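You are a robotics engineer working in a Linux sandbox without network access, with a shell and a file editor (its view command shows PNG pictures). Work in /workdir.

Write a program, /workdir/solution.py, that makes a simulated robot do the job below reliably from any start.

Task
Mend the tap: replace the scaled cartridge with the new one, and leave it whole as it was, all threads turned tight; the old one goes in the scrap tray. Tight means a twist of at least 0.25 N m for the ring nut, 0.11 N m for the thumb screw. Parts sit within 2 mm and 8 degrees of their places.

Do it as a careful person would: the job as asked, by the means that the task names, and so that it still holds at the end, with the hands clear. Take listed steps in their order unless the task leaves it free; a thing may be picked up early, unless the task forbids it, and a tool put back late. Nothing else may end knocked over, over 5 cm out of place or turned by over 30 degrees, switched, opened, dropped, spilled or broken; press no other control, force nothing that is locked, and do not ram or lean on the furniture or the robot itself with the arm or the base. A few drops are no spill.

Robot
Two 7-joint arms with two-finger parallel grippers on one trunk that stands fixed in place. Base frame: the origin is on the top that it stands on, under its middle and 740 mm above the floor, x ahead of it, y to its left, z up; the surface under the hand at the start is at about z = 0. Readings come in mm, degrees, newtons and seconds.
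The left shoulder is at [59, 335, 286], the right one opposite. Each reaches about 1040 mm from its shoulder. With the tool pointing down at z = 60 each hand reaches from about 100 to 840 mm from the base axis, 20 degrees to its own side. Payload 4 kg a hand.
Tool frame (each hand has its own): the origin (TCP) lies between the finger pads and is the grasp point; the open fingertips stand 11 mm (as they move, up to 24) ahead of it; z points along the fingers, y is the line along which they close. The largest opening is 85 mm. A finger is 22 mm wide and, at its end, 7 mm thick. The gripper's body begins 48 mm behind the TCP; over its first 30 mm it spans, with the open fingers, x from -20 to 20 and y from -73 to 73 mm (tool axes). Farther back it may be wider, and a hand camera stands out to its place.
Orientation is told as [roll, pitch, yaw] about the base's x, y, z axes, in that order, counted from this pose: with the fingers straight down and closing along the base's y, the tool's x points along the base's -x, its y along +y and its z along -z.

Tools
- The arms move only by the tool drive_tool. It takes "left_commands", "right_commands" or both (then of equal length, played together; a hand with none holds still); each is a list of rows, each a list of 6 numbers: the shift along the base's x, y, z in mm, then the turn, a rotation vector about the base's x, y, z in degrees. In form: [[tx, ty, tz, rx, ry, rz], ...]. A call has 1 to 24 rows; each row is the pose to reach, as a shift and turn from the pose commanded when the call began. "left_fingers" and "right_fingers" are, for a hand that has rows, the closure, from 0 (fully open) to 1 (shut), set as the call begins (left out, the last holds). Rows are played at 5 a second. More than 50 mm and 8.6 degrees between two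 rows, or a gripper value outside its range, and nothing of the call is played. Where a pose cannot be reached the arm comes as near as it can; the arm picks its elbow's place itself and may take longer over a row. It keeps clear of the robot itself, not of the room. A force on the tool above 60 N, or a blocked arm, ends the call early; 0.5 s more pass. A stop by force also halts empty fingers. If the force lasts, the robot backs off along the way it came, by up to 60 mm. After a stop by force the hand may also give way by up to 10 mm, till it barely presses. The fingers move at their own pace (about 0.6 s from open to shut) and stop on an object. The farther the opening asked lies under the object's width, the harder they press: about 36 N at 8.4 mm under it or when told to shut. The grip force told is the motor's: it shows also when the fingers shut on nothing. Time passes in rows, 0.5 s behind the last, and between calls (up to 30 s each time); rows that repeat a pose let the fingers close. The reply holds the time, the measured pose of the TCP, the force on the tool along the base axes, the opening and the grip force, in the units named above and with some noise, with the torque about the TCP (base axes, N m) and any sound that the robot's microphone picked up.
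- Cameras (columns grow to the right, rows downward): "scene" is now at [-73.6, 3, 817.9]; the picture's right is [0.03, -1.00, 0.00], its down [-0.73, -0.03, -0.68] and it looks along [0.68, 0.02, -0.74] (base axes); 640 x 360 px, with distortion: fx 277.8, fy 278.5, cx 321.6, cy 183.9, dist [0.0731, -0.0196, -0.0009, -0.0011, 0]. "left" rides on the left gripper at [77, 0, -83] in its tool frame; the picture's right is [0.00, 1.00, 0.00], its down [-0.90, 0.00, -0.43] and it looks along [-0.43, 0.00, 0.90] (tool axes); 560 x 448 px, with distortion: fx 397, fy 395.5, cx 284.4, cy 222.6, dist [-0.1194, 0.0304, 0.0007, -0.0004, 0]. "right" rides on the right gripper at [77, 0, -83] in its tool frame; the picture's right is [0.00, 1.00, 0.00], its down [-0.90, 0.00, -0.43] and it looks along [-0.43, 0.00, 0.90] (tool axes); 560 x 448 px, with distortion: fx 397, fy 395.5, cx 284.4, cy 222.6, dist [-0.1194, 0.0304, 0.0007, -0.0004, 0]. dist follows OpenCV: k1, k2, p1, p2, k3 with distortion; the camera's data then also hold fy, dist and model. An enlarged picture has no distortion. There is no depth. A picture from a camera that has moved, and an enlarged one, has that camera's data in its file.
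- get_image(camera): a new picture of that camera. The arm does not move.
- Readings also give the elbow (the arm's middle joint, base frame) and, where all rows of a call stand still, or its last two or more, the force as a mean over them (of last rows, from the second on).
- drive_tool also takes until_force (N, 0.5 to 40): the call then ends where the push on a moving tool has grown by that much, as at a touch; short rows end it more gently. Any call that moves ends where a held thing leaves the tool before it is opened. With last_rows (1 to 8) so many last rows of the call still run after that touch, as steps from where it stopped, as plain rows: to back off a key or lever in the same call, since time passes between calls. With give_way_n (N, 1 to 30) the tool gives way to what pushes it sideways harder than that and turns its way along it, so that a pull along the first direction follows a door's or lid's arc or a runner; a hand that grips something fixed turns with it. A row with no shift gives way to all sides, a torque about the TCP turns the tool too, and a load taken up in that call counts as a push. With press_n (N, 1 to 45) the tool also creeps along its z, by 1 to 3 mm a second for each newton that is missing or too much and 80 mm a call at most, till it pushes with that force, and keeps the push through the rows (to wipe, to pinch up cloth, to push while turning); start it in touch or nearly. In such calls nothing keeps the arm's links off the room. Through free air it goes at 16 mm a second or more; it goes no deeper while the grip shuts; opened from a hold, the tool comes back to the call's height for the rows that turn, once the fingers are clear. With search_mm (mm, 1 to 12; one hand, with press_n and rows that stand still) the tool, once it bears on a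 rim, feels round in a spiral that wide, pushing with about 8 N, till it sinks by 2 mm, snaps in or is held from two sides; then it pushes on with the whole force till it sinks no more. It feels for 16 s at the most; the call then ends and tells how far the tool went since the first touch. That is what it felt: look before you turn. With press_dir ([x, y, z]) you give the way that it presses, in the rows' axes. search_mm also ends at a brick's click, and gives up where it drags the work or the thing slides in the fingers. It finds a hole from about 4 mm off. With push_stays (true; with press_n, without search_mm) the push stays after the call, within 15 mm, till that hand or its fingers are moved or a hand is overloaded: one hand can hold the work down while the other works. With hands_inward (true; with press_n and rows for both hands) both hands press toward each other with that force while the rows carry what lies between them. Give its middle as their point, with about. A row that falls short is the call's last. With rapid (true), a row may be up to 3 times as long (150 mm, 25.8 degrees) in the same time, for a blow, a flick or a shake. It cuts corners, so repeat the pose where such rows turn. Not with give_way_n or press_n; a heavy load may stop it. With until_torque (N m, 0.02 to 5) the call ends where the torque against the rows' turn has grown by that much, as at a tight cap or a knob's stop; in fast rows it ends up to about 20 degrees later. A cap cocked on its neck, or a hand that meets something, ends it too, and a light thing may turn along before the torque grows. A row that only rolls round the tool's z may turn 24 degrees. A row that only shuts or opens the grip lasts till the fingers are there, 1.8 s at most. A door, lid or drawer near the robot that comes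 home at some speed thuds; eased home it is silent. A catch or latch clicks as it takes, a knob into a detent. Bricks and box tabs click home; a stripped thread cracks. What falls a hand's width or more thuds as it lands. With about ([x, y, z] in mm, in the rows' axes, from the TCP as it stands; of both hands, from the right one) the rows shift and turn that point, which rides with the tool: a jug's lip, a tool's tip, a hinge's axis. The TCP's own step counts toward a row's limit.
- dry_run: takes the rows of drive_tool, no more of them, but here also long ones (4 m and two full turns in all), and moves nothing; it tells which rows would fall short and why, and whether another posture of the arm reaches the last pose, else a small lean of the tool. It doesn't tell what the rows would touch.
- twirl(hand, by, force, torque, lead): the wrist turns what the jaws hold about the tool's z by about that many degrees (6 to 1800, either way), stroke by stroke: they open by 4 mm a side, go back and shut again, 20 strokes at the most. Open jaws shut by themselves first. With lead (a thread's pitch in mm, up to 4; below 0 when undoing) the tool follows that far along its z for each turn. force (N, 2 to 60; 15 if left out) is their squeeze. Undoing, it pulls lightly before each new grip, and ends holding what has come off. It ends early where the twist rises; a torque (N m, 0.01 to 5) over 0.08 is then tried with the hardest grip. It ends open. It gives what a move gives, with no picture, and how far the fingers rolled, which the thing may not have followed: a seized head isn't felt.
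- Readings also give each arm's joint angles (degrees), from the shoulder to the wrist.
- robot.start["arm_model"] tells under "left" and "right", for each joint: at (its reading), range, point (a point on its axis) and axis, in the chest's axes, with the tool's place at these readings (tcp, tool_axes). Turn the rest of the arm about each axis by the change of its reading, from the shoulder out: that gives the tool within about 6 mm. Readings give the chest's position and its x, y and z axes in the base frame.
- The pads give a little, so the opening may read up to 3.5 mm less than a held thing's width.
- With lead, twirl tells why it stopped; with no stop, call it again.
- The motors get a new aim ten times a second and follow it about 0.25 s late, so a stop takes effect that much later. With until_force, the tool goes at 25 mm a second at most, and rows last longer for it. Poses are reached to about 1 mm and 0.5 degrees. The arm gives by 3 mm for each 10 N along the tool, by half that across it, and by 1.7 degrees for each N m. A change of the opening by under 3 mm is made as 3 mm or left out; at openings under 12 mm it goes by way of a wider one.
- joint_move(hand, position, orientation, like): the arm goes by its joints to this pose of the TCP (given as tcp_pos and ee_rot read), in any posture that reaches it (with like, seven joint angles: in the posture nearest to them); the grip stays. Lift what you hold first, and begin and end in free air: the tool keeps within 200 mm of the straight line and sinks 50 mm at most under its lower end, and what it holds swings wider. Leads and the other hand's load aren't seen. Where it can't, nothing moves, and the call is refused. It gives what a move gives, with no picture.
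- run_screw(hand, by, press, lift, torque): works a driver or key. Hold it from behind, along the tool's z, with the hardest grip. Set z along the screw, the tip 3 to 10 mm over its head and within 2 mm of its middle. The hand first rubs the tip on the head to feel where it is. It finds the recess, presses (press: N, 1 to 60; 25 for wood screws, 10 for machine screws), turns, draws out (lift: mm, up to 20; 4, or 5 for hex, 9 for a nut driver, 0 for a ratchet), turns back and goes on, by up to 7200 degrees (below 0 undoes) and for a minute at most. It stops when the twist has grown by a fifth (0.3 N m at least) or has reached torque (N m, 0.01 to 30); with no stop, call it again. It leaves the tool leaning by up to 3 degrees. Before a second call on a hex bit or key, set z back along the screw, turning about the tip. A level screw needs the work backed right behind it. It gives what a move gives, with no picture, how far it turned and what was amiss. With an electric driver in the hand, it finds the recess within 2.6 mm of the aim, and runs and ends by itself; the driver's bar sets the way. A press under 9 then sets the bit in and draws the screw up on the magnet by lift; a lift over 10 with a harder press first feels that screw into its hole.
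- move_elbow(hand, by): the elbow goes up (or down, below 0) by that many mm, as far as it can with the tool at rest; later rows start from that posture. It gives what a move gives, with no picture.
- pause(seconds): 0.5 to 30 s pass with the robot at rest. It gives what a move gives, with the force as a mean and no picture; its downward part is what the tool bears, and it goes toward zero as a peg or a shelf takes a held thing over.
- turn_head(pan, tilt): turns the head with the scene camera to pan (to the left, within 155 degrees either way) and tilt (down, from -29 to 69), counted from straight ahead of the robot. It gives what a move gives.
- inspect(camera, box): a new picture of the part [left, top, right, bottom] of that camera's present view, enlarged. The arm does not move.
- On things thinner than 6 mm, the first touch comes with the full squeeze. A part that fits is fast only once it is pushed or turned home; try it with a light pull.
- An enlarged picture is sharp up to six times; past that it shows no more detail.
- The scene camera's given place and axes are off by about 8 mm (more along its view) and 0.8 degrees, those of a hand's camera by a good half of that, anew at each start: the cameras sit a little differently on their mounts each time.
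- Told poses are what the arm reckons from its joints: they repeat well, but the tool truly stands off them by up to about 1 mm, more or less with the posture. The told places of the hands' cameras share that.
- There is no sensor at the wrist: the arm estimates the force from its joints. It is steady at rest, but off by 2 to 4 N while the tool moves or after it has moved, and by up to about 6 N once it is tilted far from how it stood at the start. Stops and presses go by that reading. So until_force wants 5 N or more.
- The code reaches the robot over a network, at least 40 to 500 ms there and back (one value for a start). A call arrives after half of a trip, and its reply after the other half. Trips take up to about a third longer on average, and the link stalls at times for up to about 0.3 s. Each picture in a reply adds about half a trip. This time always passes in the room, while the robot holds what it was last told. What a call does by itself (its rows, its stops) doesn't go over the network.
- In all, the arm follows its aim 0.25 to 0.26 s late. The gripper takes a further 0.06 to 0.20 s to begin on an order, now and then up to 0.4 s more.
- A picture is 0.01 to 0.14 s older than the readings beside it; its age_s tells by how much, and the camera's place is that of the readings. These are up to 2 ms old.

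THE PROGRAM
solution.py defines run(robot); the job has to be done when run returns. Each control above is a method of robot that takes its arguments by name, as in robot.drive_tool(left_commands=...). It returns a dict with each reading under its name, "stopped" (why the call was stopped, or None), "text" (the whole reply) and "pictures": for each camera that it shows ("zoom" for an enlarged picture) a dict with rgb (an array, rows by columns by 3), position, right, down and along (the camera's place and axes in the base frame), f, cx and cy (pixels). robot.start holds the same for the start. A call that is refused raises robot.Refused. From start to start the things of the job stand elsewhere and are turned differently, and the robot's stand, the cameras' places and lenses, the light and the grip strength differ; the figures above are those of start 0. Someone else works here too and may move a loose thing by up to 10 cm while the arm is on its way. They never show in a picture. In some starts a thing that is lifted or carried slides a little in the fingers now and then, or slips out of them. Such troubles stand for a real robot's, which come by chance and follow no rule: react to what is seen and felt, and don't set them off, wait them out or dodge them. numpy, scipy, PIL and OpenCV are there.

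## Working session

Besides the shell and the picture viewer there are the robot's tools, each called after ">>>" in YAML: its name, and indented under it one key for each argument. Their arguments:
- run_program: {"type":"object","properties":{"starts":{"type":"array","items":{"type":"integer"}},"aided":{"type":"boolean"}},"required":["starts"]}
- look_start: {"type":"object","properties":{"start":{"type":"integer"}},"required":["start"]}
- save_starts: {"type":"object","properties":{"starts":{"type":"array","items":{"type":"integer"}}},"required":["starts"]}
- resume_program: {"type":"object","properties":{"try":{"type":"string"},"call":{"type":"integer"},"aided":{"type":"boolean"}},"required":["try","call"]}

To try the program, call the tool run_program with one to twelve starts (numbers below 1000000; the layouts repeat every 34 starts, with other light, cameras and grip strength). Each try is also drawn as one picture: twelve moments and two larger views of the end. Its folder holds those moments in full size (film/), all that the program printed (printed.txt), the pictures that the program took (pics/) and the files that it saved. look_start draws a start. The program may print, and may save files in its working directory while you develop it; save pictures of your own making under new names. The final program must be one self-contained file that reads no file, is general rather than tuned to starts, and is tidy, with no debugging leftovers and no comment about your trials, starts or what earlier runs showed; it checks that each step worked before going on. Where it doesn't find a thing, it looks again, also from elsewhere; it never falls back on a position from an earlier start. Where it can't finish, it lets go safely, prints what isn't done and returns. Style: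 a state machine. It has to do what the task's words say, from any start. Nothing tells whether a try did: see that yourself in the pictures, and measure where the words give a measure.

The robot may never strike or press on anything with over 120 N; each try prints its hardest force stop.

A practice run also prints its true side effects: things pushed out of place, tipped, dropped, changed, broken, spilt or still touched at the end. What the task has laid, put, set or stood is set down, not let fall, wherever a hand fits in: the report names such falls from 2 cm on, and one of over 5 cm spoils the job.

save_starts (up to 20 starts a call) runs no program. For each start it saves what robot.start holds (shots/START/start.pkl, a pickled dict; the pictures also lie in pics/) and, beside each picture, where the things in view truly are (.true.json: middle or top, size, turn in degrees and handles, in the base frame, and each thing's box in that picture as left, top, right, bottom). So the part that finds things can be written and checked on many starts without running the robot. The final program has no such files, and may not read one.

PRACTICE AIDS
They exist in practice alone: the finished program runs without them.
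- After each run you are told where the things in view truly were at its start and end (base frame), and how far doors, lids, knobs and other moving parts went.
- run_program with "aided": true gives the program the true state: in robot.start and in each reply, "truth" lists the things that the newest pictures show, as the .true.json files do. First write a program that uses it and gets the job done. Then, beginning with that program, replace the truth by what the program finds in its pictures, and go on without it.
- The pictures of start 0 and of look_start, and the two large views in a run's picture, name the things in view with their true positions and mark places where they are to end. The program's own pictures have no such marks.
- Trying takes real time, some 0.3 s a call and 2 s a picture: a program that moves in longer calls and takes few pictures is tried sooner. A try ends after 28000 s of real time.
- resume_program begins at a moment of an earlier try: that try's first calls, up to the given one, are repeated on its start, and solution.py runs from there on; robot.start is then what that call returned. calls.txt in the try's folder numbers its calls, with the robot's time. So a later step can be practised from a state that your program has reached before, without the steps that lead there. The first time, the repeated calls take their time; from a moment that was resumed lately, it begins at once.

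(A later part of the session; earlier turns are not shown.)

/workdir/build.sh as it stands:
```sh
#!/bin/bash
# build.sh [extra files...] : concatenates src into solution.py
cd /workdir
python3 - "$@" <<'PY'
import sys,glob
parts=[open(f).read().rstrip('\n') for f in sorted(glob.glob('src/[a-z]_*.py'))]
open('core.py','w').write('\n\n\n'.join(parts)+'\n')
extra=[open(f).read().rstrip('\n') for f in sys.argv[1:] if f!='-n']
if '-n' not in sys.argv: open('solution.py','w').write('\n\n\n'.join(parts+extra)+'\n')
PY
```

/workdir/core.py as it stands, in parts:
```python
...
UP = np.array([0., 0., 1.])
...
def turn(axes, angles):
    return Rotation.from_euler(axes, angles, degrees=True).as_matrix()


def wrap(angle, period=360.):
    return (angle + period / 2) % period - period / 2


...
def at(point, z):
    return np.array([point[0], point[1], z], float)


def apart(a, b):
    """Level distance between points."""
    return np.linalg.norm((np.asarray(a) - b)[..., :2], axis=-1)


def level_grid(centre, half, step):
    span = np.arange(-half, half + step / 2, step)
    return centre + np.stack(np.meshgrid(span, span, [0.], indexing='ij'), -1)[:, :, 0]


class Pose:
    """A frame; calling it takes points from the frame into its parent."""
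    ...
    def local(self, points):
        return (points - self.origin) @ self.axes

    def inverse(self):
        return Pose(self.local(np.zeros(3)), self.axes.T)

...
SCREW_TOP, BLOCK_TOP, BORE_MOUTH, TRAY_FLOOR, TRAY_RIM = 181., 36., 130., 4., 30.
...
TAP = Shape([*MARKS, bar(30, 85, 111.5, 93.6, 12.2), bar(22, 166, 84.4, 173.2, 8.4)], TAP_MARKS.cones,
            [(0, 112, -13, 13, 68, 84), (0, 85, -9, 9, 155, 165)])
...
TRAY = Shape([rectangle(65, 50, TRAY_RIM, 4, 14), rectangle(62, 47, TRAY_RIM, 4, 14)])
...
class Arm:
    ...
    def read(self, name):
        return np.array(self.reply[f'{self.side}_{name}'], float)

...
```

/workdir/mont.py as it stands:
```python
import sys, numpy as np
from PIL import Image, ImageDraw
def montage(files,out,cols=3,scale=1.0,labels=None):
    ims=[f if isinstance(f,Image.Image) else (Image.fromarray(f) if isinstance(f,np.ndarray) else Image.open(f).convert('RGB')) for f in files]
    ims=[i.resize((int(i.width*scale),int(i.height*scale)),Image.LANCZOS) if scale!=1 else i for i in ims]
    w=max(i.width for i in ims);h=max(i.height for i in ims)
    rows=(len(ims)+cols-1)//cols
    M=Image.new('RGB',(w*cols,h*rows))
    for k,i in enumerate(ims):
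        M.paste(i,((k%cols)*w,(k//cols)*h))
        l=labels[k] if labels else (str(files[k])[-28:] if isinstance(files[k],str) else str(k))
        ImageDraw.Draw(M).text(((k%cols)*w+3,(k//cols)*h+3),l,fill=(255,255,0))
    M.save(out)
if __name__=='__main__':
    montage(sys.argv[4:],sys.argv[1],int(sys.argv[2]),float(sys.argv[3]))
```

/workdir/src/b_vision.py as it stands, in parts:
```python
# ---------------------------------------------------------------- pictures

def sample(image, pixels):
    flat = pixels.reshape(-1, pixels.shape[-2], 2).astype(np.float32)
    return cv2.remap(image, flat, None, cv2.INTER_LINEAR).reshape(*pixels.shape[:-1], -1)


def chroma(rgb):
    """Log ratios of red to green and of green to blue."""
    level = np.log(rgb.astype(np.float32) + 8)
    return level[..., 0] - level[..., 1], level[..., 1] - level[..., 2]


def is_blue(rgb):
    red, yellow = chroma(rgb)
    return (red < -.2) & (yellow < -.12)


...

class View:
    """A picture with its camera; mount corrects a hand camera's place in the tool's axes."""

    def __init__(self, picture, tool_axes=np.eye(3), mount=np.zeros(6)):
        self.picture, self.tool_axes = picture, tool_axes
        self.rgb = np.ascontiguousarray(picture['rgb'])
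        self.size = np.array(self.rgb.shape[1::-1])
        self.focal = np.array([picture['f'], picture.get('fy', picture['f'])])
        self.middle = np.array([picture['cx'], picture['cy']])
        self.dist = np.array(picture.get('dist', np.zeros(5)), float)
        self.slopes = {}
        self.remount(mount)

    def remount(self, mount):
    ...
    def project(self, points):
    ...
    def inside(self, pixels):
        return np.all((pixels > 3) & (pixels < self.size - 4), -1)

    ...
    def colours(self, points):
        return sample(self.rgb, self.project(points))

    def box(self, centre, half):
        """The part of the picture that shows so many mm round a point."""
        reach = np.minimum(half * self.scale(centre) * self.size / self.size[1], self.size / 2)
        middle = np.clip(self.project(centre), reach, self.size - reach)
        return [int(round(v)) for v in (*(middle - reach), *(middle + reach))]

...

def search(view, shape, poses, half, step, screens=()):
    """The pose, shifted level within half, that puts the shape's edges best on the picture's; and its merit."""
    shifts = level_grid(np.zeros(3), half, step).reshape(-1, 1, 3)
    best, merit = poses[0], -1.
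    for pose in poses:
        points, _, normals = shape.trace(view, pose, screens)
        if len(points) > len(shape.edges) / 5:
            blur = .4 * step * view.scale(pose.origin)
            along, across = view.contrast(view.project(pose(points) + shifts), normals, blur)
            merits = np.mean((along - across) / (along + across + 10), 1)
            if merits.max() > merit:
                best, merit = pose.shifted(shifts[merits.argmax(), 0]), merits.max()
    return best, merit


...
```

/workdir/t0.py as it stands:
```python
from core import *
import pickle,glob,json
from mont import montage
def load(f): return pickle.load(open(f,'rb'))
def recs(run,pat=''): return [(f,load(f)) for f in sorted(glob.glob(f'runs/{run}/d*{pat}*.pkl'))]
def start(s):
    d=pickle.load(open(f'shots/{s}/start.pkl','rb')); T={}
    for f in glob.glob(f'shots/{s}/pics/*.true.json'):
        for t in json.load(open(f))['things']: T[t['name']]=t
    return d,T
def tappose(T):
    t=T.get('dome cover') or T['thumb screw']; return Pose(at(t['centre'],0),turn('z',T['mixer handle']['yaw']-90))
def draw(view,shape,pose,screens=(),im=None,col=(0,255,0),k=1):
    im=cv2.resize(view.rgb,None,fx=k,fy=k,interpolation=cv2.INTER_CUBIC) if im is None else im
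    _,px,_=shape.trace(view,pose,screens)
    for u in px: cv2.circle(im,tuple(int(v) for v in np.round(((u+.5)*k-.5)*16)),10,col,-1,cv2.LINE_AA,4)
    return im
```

View /workdir/my/m.png

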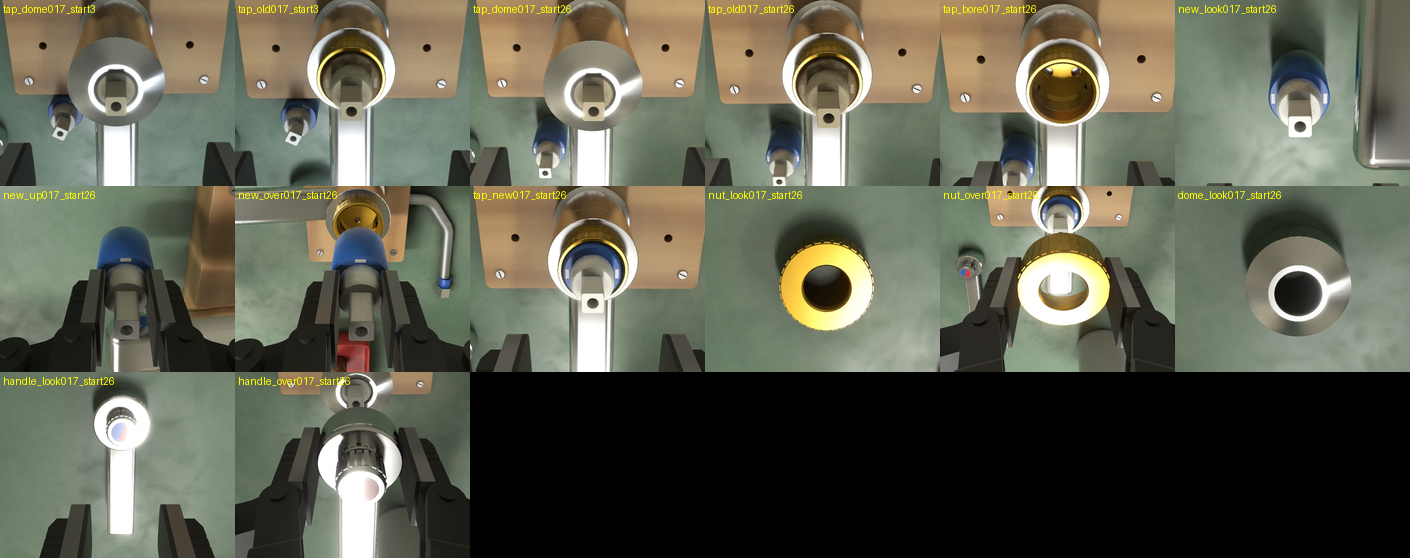

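```bash
cd /workdir && python3 - <<'EOF'
import re
p='src/b_vision.py'; s=open(p).read()
a=s.index('def is_blue'); b=s.index('class View')
s=s[:a]+'''def is_bench(rgb):
    red, yellow = chroma(rgb)
    return (red < -.075) & (red > -.4) & (yellow > .03) & (yellow < .32)


def is_wood(rgb):
    red, yellow = chroma(rgb)
    return (red > .1) & (red < .5) & (yellow > .27)


def is_blue(rgb):
    red, yellow = chroma(rgb)
    return (red < -.12) & (yellow < -.1)


def is_red(rgb):
    red, yellow = chroma(rgb)
    return (red > .5) & (yellow < .35)


def is_gold(rgb):
    red, yellow = chroma(rgb)
    return (red > -.1) & (yellow > .45)


def is_brown(rgb):
    red, yellow = chroma(rgb)
    return (red > -.06) & (red < .4) & (yellow > .1)


def is_plain(rgb):
    red, yellow = chroma(rgb)
    return (np.abs(red) < .22) & (np.abs(yellow - .05) < .22)


def densest(mask, grid, width):
    """The grid's point with the most of the mask in a square of that width round it, and the share there."""
    size = int(width / apart(grid[0, 0], grid[0, 1])) | 1
    share = cv2.blur(cv2.blur(mask.astype(np.float32), (size, size)), (size // 3 | 1, size // 3 | 1))
    return grid[np.unravel_index(share.argmax(), share.shape)], share.max()


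'''+s[b:]
s=s.replace('''    """A picture with its camera; mount corrects a hand camera's place in the tool's axes."""

    def __init__(self, picture, tool_axes=np.eye(3), mount=np.zeros(6)):
        self.picture, self.tool_axes = picture, tool_axes
''','''    """A picture with its camera; mount corrects the camera's place in the tool's axes, gains its colour cast."""

    def __init__(self, picture, tool_axes=np.eye(3), mount=np.zeros(6), gains=np.ones(3)):
        self.picture, self.tool_axes, self.gains = picture, tool_axes, gains
''')
s=s.replace('''        return sample(self.rgb, self.project(points))
''','''        """The colours at the points; black outside the picture."""
        return sample(self.rgb, self.project(points)) * self.gains

    def balance(self, points):
        """Set the gains by points that lie mostly on the bare bench."""
        pixels = self.project(points)
        red, yellow = np.median(chroma(sample(self.rgb, pixels)[self.inside(pixels)]), 1)
        self.gains = np.exp(np.clip([BENCH_CHROMA[0] - red, 0, yellow - BENCH_CHROMA[1]], -.2, .2))
''')
s=s.replace('''def sample(image, pixels):''','''BENCH_CHROMA = (-.17, .15)


def sample(image, pixels):''')
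s=s.replace('''def search(view, shape, poses, half, step, screens=()):
    """The pose, shifted level within half, that puts the shape's edges best on the picture's; and its merit."""
''','''def search(view, shape, poses, half, step, screens=(), weight=None):
    """The pose, shifted level within half, that puts the shape's edges best on the picture's; and its merit.

    weight(pose, shifts) tells how likely each shift is on other grounds.
    """
''')
s=s.replace('''            merits = np.mean((along - across) / (along + across + 10), 1)
''','''            merits = np.mean((along - across) / (along + across + 10), 1) * (weight(pose, shifts) if weight else 1)
''')
open(p,'w').write(s)
EOF
cat > src/e_bench.py <<'EOF'
# ---------------------------------------------------------------- the bench

CELL, CLUTTER_TOP = 4., 28.
TAP_BOXES = [(-55, 55, -85, 85, 0, BLOCK_TOP), (-26, 26, -26, 26, 0, BORE_MOUTH), (0, 114, -14, 14, 0, 95)]


def box_distance(points, box):
    beyond = np.maximum(np.subtract(box[::2], points), points - box[1::2])
    return np.linalg.norm(np.clip(beyond, 0, None), axis=-1) + np.minimum(beyond.max(-1), 0)


class Bench:
    """Where the things stand and how much room they leave."""

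    def __init__(self, robot):
        self.robot = robot
        self.mount = np.zeros(6)
        self.tap = self.tray = self.leaflet = None
        self.parts = {}
        self.cells = level_grid(np.array([500., 0., 0.]), 760, CELL)
        self.bare = np.zeros(self.cells.shape[:2], bool)
        self.clearing = None

    def view(self, reply):
        view = View(reply['pictures']['scene'], mount=self.mount)
        view.balance(level_grid(np.array([380., 0., 0.]), 300, 10))
        return view

    def look(self):
        return self.view(self.robot.get_image(camera='scene'))

    def find_tap(self, view):
        grid = level_grid(np.array([480., 0., BLOCK_TOP]), 480, CELL)
        middle, wood = densest(is_wood(view.colours(grid)), grid, 130)
        poses = [Pose(at(middle, 0), turn('z', yaw)) for yaw in range(0, 360, 5)]
        pose, merit = search(view, TAP, poses, 36, 3)
        if wood > .3 and merit > .2:
            self.tap = pose
        return wood, merit

    def find_tray(self, view, screens=()):
        """Note the tray's place, if the picture shows it."""
        grid = level_grid(at(self.tap.origin, TRAY_RIM), 500, CELL)
        middle, red = densest(is_red(view.colours(grid)), grid, 100)
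        if red < .3:
            return False
        poses = [Pose(at(middle, self.tap.z), turn('z', yaw)) for yaw in range(0, 180, 5)]
        inner = level_grid(UP * TRAY_RIM, 1, .25).reshape(-1, 3) * [58, 43, 1]
        pose, merit = search(view, TRAY, poses, 42, 3, screens,
                             lambda pose, shifts: is_red(view.colours(pose(inner) + shifts)).mean(1) ** 2)
        if merit > .03:
            self.tray = pose
        return merit

    def survey(self, view):
        """Add the bench that the picture shows bare to the map, and fit the leaflet's foot behind the tap."""
        self.bare |= cv2.medianBlur(is_bench(view.colours(self.cells)).astype(np.uint8), 3) > 0
        self.clearing = CELL * cv2.distanceTransform(self.bare.astype(np.uint8), cv2.DIST_L2, 5)
        strip = level_grid(np.zeros(3), 1, .05) * [20, 180, 0]

        def step(foot):
            return np.mean((self.free(foot(strip)) > 0) * np.where(strip[..., 0] > 0, 1, -1.5))

        feet = [self.tap @ Pose([-behind, 0, 0], turn('z', yaw)) for behind in range(132, 300, 4) for yaw in range(-20, 21, 2)]
        foot = max(feet, key=step)
        self.leaflet = Pose(foot.origin, foot.axes @ turn('y', -25))

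    def free(self, points):
        """How far the bare bench reaches round the points."""
        index = np.clip(np.rint((points - self.cells[0, 0]) / CELL).astype(int), 0, len(self.cells) - 1)
        return self.clearing[index[..., 0], index[..., 1]]

    def solids(self, but):
        solids = [(self.tap, box) for box in TAP_BOXES] + [(self.leaflet, (-150, 0, -300, 300, 0, 300))]
        return solids + [(pose, part.shape.bounds) for part, pose in self.parts.items() if part is not but]

    def room(self, points, but=None):
        """The distance from each point to the nearest thing."""
        clutter = np.hypot(self.free(points), np.clip(points[..., 2] - CLUTTER_TOP, 0, None))
        return np.min([clutter] + [box_distance(pose.local(points), box) for pose, box in self.solids(but)], 0)
EOF
./build.sh -n; cat > t3.py <<'EOF'
from t0 import *
import time,sys
ims=[];L=[]
for s in range(34):
    d,T=start(s); b=Bench(None); v=b.view(d); tap=tappose(T); t=time.time()
    w=b.find_tap(v); m=b.find_tray(v); b.survey(v); lf=b.tap.inverse()@b.leaflet
    tr=T.get('scrap'); c=T.get('new cartridge'); l=T['tap leaflet']
    print(s,np.round(v.gains,2),np.round(w,2),np.round(b.tap.origin-tap.origin)[:2],round(wrap(b.tap.yaw-tap.yaw)),'tray',round(m,2),tr and b.tray and (np.round(b.tray.origin-tr['top'])[:2],round(wrap(b.tray.yaw-tr['yaw'],180))),'leaf',np.round(lf.origin[0]),round(lf.yaw),np.round(tap.local(np.array(l['centre'])))[:2],round(wrap(l['yaw']-tap.yaw-90,180)),'new',c and np.round(tap.local(np.array(c['centre']))),round(time.time()-t,1))
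    if s in (0,2,3,5,12,15,20,30):
        im=v.colours(b.cells).clip(0,255).astype(np.uint8); im2=im.copy(); im2[b.bare]=(0,255,0); ims+= [im[::-1,::-1].copy(),im2[::-1,::-1].copy()]; L+=[str(s)]*2
montage(ims,'my/m.png',4,1,labels=L)
EOF
python3 t3.py
```

```text
0 [0.93 1.   1.04] [0.63 0.29] [4. 3.] 0 tray 0.73 (array([8., 9.]), 0) leaf -216.0 4 [-316.   16.] 3 new [104. -68.  36.] 2.9
1 [0.98 1.   1.06] [0.63 0.29] [8. 0.] 0 tray 0.76 (array([7., 6.]), 0) leaf -156.0 6 [-251.  -27.] 5 new [ -76. -178.   36.] 3.0
2 [0.91 1.   1.06] [0.59 0.34] [ 5. -1.] 0 tray 0.66 (array([7., 1.]), 0) leaf -204.0 -6 [-285.  105.] -7 new [150. -95.  36.] 2.9Traceback (most recent call last):
  File "/workdir/t3.py", line 7, in <module>
    tr=T.get('scrap'); c=T.get('new cartridge'); l=T['tap leaflet']
                                                   ~^^^^^^^^^^^^^^^
KeyError: 'tap leaflet'
```

View /workdir/my/m.png

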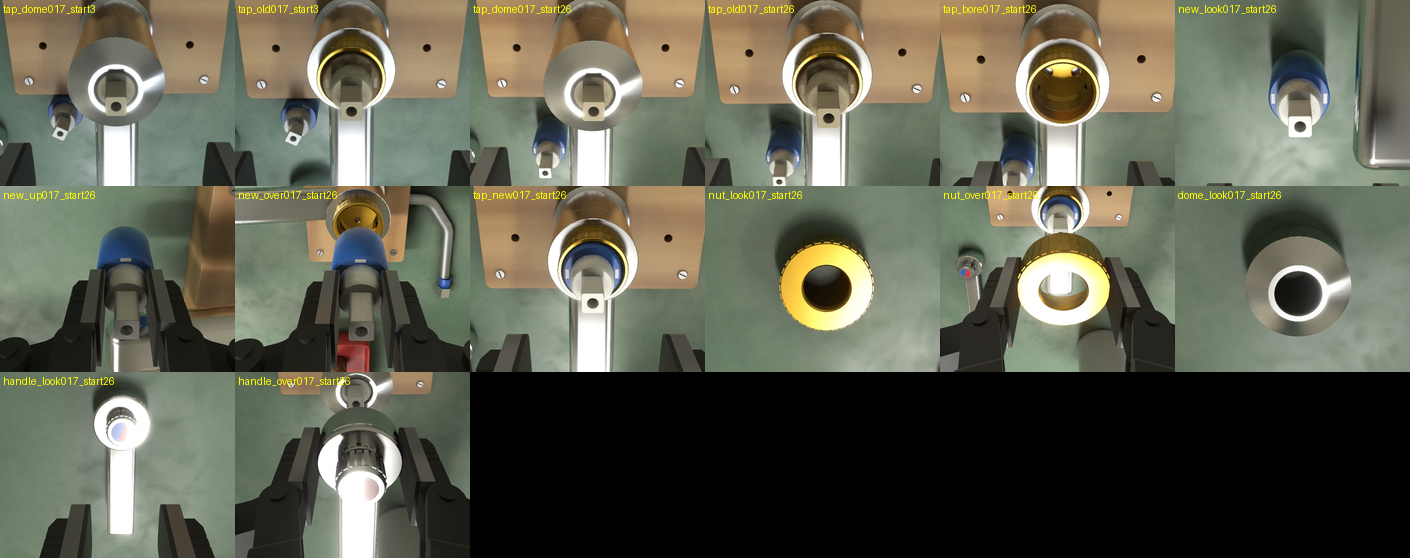

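```bash
cd /workdir && sed -i "s/l=T\['tap leaflet'\]/l=T.get('tap leaflet',dict(centre=[0,0,0],yaw=0))/" t3.py && python3 t3.py
```

```text
0 [0.93 1.   1.04] [0.63 0.29] [4. 3.] 0 tray 0.73 (array([8., 9.]), 0) leaf -216.0 4 [-316.   16.] 3 new [104. -68.  36.] 3.1
1 [0.98 1.   1.06] [0.63 0.29] [8. 0.] 0 tray 0.76 (array([7., 6.]), 0) leaf -156.0 6 [-251.  -27.] 5 new [ -76. -178.   36.] 2.8
2 [0.91 1.   1.06] [0.59 0.34] [ 5. -1.] 0 tray 0.66 (array([7., 1.]), 0) leaf -204.0 -6 [-285.  105.] -7 new [150. -95.  36.] 3.1
3 [0.99 1.   0.98] [0.62 0.32] [4. 6.] 0 tray 0.72 (array([0., 4.]), 0) leaf -188.0 -10 [  30. -600.] 0 new [ 72. -44.  36.] 2.9
4 [1.03 1.   0.94] [0.59 0.3 ] [-11.  11.] 0 tray 0.75 (array([-14.,  13.]), 0) leaf -164.0 0 [  30. -600.] 0 new [ -46. -146.   36.] 3.0
5 [0.96 1.   1.03] [0.62 0.31] [-3. 11.] 0 tray 0.74 (array([-10.,  12.]), 0) leaf -208.0 -2 [-302.   85.] -2 new [-79. -52.  33.] 3.1
6 [0.95 1.   1.04] [0.62 0.32] [-4.  3.] 0 tray 0.72 (array([-9.,  2.]), 0) leaf -168.0 6 [-275.   74.] 6 new [-84. -78.  36.] 2.9
7 [1.   1.   1.02] [0.54 0.3 ] [9. 5.] 0 tray 0.62 (array([ 7., 11.]), 0) leaf -212.0 -2 [380. 250.] -90 new [164.  11.  36.] 2.9
8 [0.95 1.   1.05] [0.63 0.3 ] [ 4. -9.] 0 tray 0.66 (array([-2., -6.]), 0) leaf -176.0 12 [-268.  -35.] 12 new [ 120. -108.   36.] 3.1
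9 [0.99 1.   1.02] [0.61 0.34] [-23.   7.] 0 tray 0.76 (array([-33.,   9.]), 0) leaf -228.0 -2 [  30. -600.] 0 new [ -57. -142.   36.] 2.9
10 [0.97 1.   1.03] [0.65 0.29] [-8.  7.] 0 tray 0.68 (array([-13.,   8.]), 0) leaf -152.0 -8 [-262. -114.] -8 new [ 155. -130.   36.] 2.9
11 [0.98 1.   1.  ] [0.6  0.31] [1. 7.] 0 tray 0.72 (array([0., 8.]), 0) leaf -172.0 0 [-270.    9.] -1 new [84. 54. 36.] 2.9
12 [1.   1.   0.94] [0.62 0.29] [0. 3.] 0 tray 0.73 (array([-12.,   5.]), 0) leaf -168.0 8 [-258.  -77.] 6 new [ 204. -275.   36.] 2.9
13 [0.94 1.   1.04] [0.63 0.3 ] [12.  7.] 0 tray 0.74 (array([12.,  6.]), 0) leaf -204.0 -14 [  30. -600.] 0 new [126.  40.  36.] 2.9
14 [0.96 1.   1.07] [0.63 0.31] [  0. -10.] 0 tray 0.69 (array([ -2., -15.]), 0) leaf -168.0 8 [  30. -600.] 0 new [ 113. -183.   36.] 3.1
15 [0.97 1.   1.11] [0.59 0.37] [ 4. 20.] 0 tray 0.39 (array([ 1., 40.]), 0) leaf -184.0 -14 [-278.   28.] -13 new [ -52. -145.   36.] 3.1
16 [0.98 1.   1.  ] [0.63 0.29] [-16.   6.] 0 tray 0.72 (array([-25.,   1.]), 0) leaf -140.0 -2 [  30. -600.] 0 new [ 158. -199.   36.] 3.2
17 [0.99 1.   1.08] [0.62 0.3 ] [-19.  -2.] 0 tray 0.71 (array([-33.,  -7.]), 0) leaf -188.0 6 [  30. -600.] 0 new [ 120. -151.   36.] 2.9
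18 [0.85 1.   1.13] [0.65 0.27] [ 0. -2.] 0 tray 0.67 (array([-1., -3.]), 0) leaf -132.0 16 [-237.  123.] 5 new [ 147. -149.   36.] 3.0
19 [1.01 1.   0.95] [0.6  0.28] [-16.  -5.] 0 tray 0.72 (array([-28.,  -3.]), 0) leaf -188.0 -6 [-281.   33.] -7 new [ -25. -128.   36.] 2.8
20 [1.02 1.   1.01] [0.54 0.31] [-2.  8.] 0 tray 0.63 (array([ 0., 10.]), 0) leaf -152.0 4 [380. 250.] -90 new [ -62. -207.   36.] 2.9
21 [0.93 1.   1.03] [0.64 0.33] [ 4. -8.] 0 tray 0.75 (array([ 3., -9.]), 0) leaf -176.0 -6 [-280. -110.] -6 new [ -99. -226.   36.] 2.9
22 [0.95 1.   1.06] [0.65 0.32] [-2. 10.] 0 tray 0.67 (array([-2., 12.]), 0) leaf -164.0 4 [-257.  -97.] 3 new [ -53. -153.   36.] 3.0
23 [0.97 1.   1.01] [0.61 0.29] [-8. 11.] 0 tray 0.72 (array([-13.,  13.]), 0) leaf -216.0 0 [-310.  -90.] -1 new [ -78. -178.   36.] 3.0
24 [0.94 1.   1.07] [0.62 0.28] [-15.  -1.] 0 tray 0.72 (array([-28.,   1.]), 0) leaf -208.0 -8 [  30. -600.] 0 new [ 178. -262.   36.] 3.1
25 [0.88 1.   1.09] [0.62 0.28] [-28.   6.] 0 tray 0.71 (array([-38.,   4.]), 0) leaf -200.0 -10 [-293.   69.] -10 new [ 95. -74.  36.] 3.1
26 [0.98 1.   1.06] [0.54 0.34] [1. 0.] 0 tray 0.33 (array([-1., 13.]), 0) leaf -168.0 10 [-246.  -94.] 10 new [106. -37.  36.] 3.1
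27 [0.99 1.   0.99] [0.55 0.33] [-10.   1.] 0 tray 0.65 (array([-8.,  7.]), 0) leaf -212.0 -2 [-307.   84.] -3 new [138.  -0.  36.] 3.1
28 [0.93 1.   1.02] [0.61 0.25] [17. -9.] 0 tray 0.73 (array([ 25., -14.]), 0) leaf -148.0 2 [-242.  -94.] 2 new [  28. -110.   36.] 3.0
29 [1.02 1.   1.03] [0.54 0.34] [-3.  4.] 0 tray 0.48 (array([-2.,  9.]), 0) leaf -160.0 -6 [-252.    0.] -5 new [ -15. -132.   36.] 2.9
30 [1.01 1.   1.  ] [0.55 0.34] [6. 0.] 0 tray 0.64 (array([8., 2.]), 0) leaf -192.0 10 [-291.   26.] 8 new [-87. -68.  36.] 3.0
31 [0.95 1.   1.06] [0.64 0.28] [12. -1.] 0 tray 0.73 (array([15., -2.]), 0) leaf -164.0 -10 [-280. -100.] -11 new [ -35. -134.   36.] 2.9
32 [0.96 1.   1.05] [0.63 0.3 ] [-4.  0.] 0 tray 0.74 (array([-9.,  2.]), 0) leaf -160.0 6 [  30. -600.] 0 new [ 172. -205.   36.] 3.1
33 [0.98 1.   1.09] [0.56 0.33] [5. 5.] 0 tray 0.69 (array([3., 8.]), 0) leaf -148.0 0 [ 380. -250.] -90 new [ 174. -169.   36.] 2.9
```

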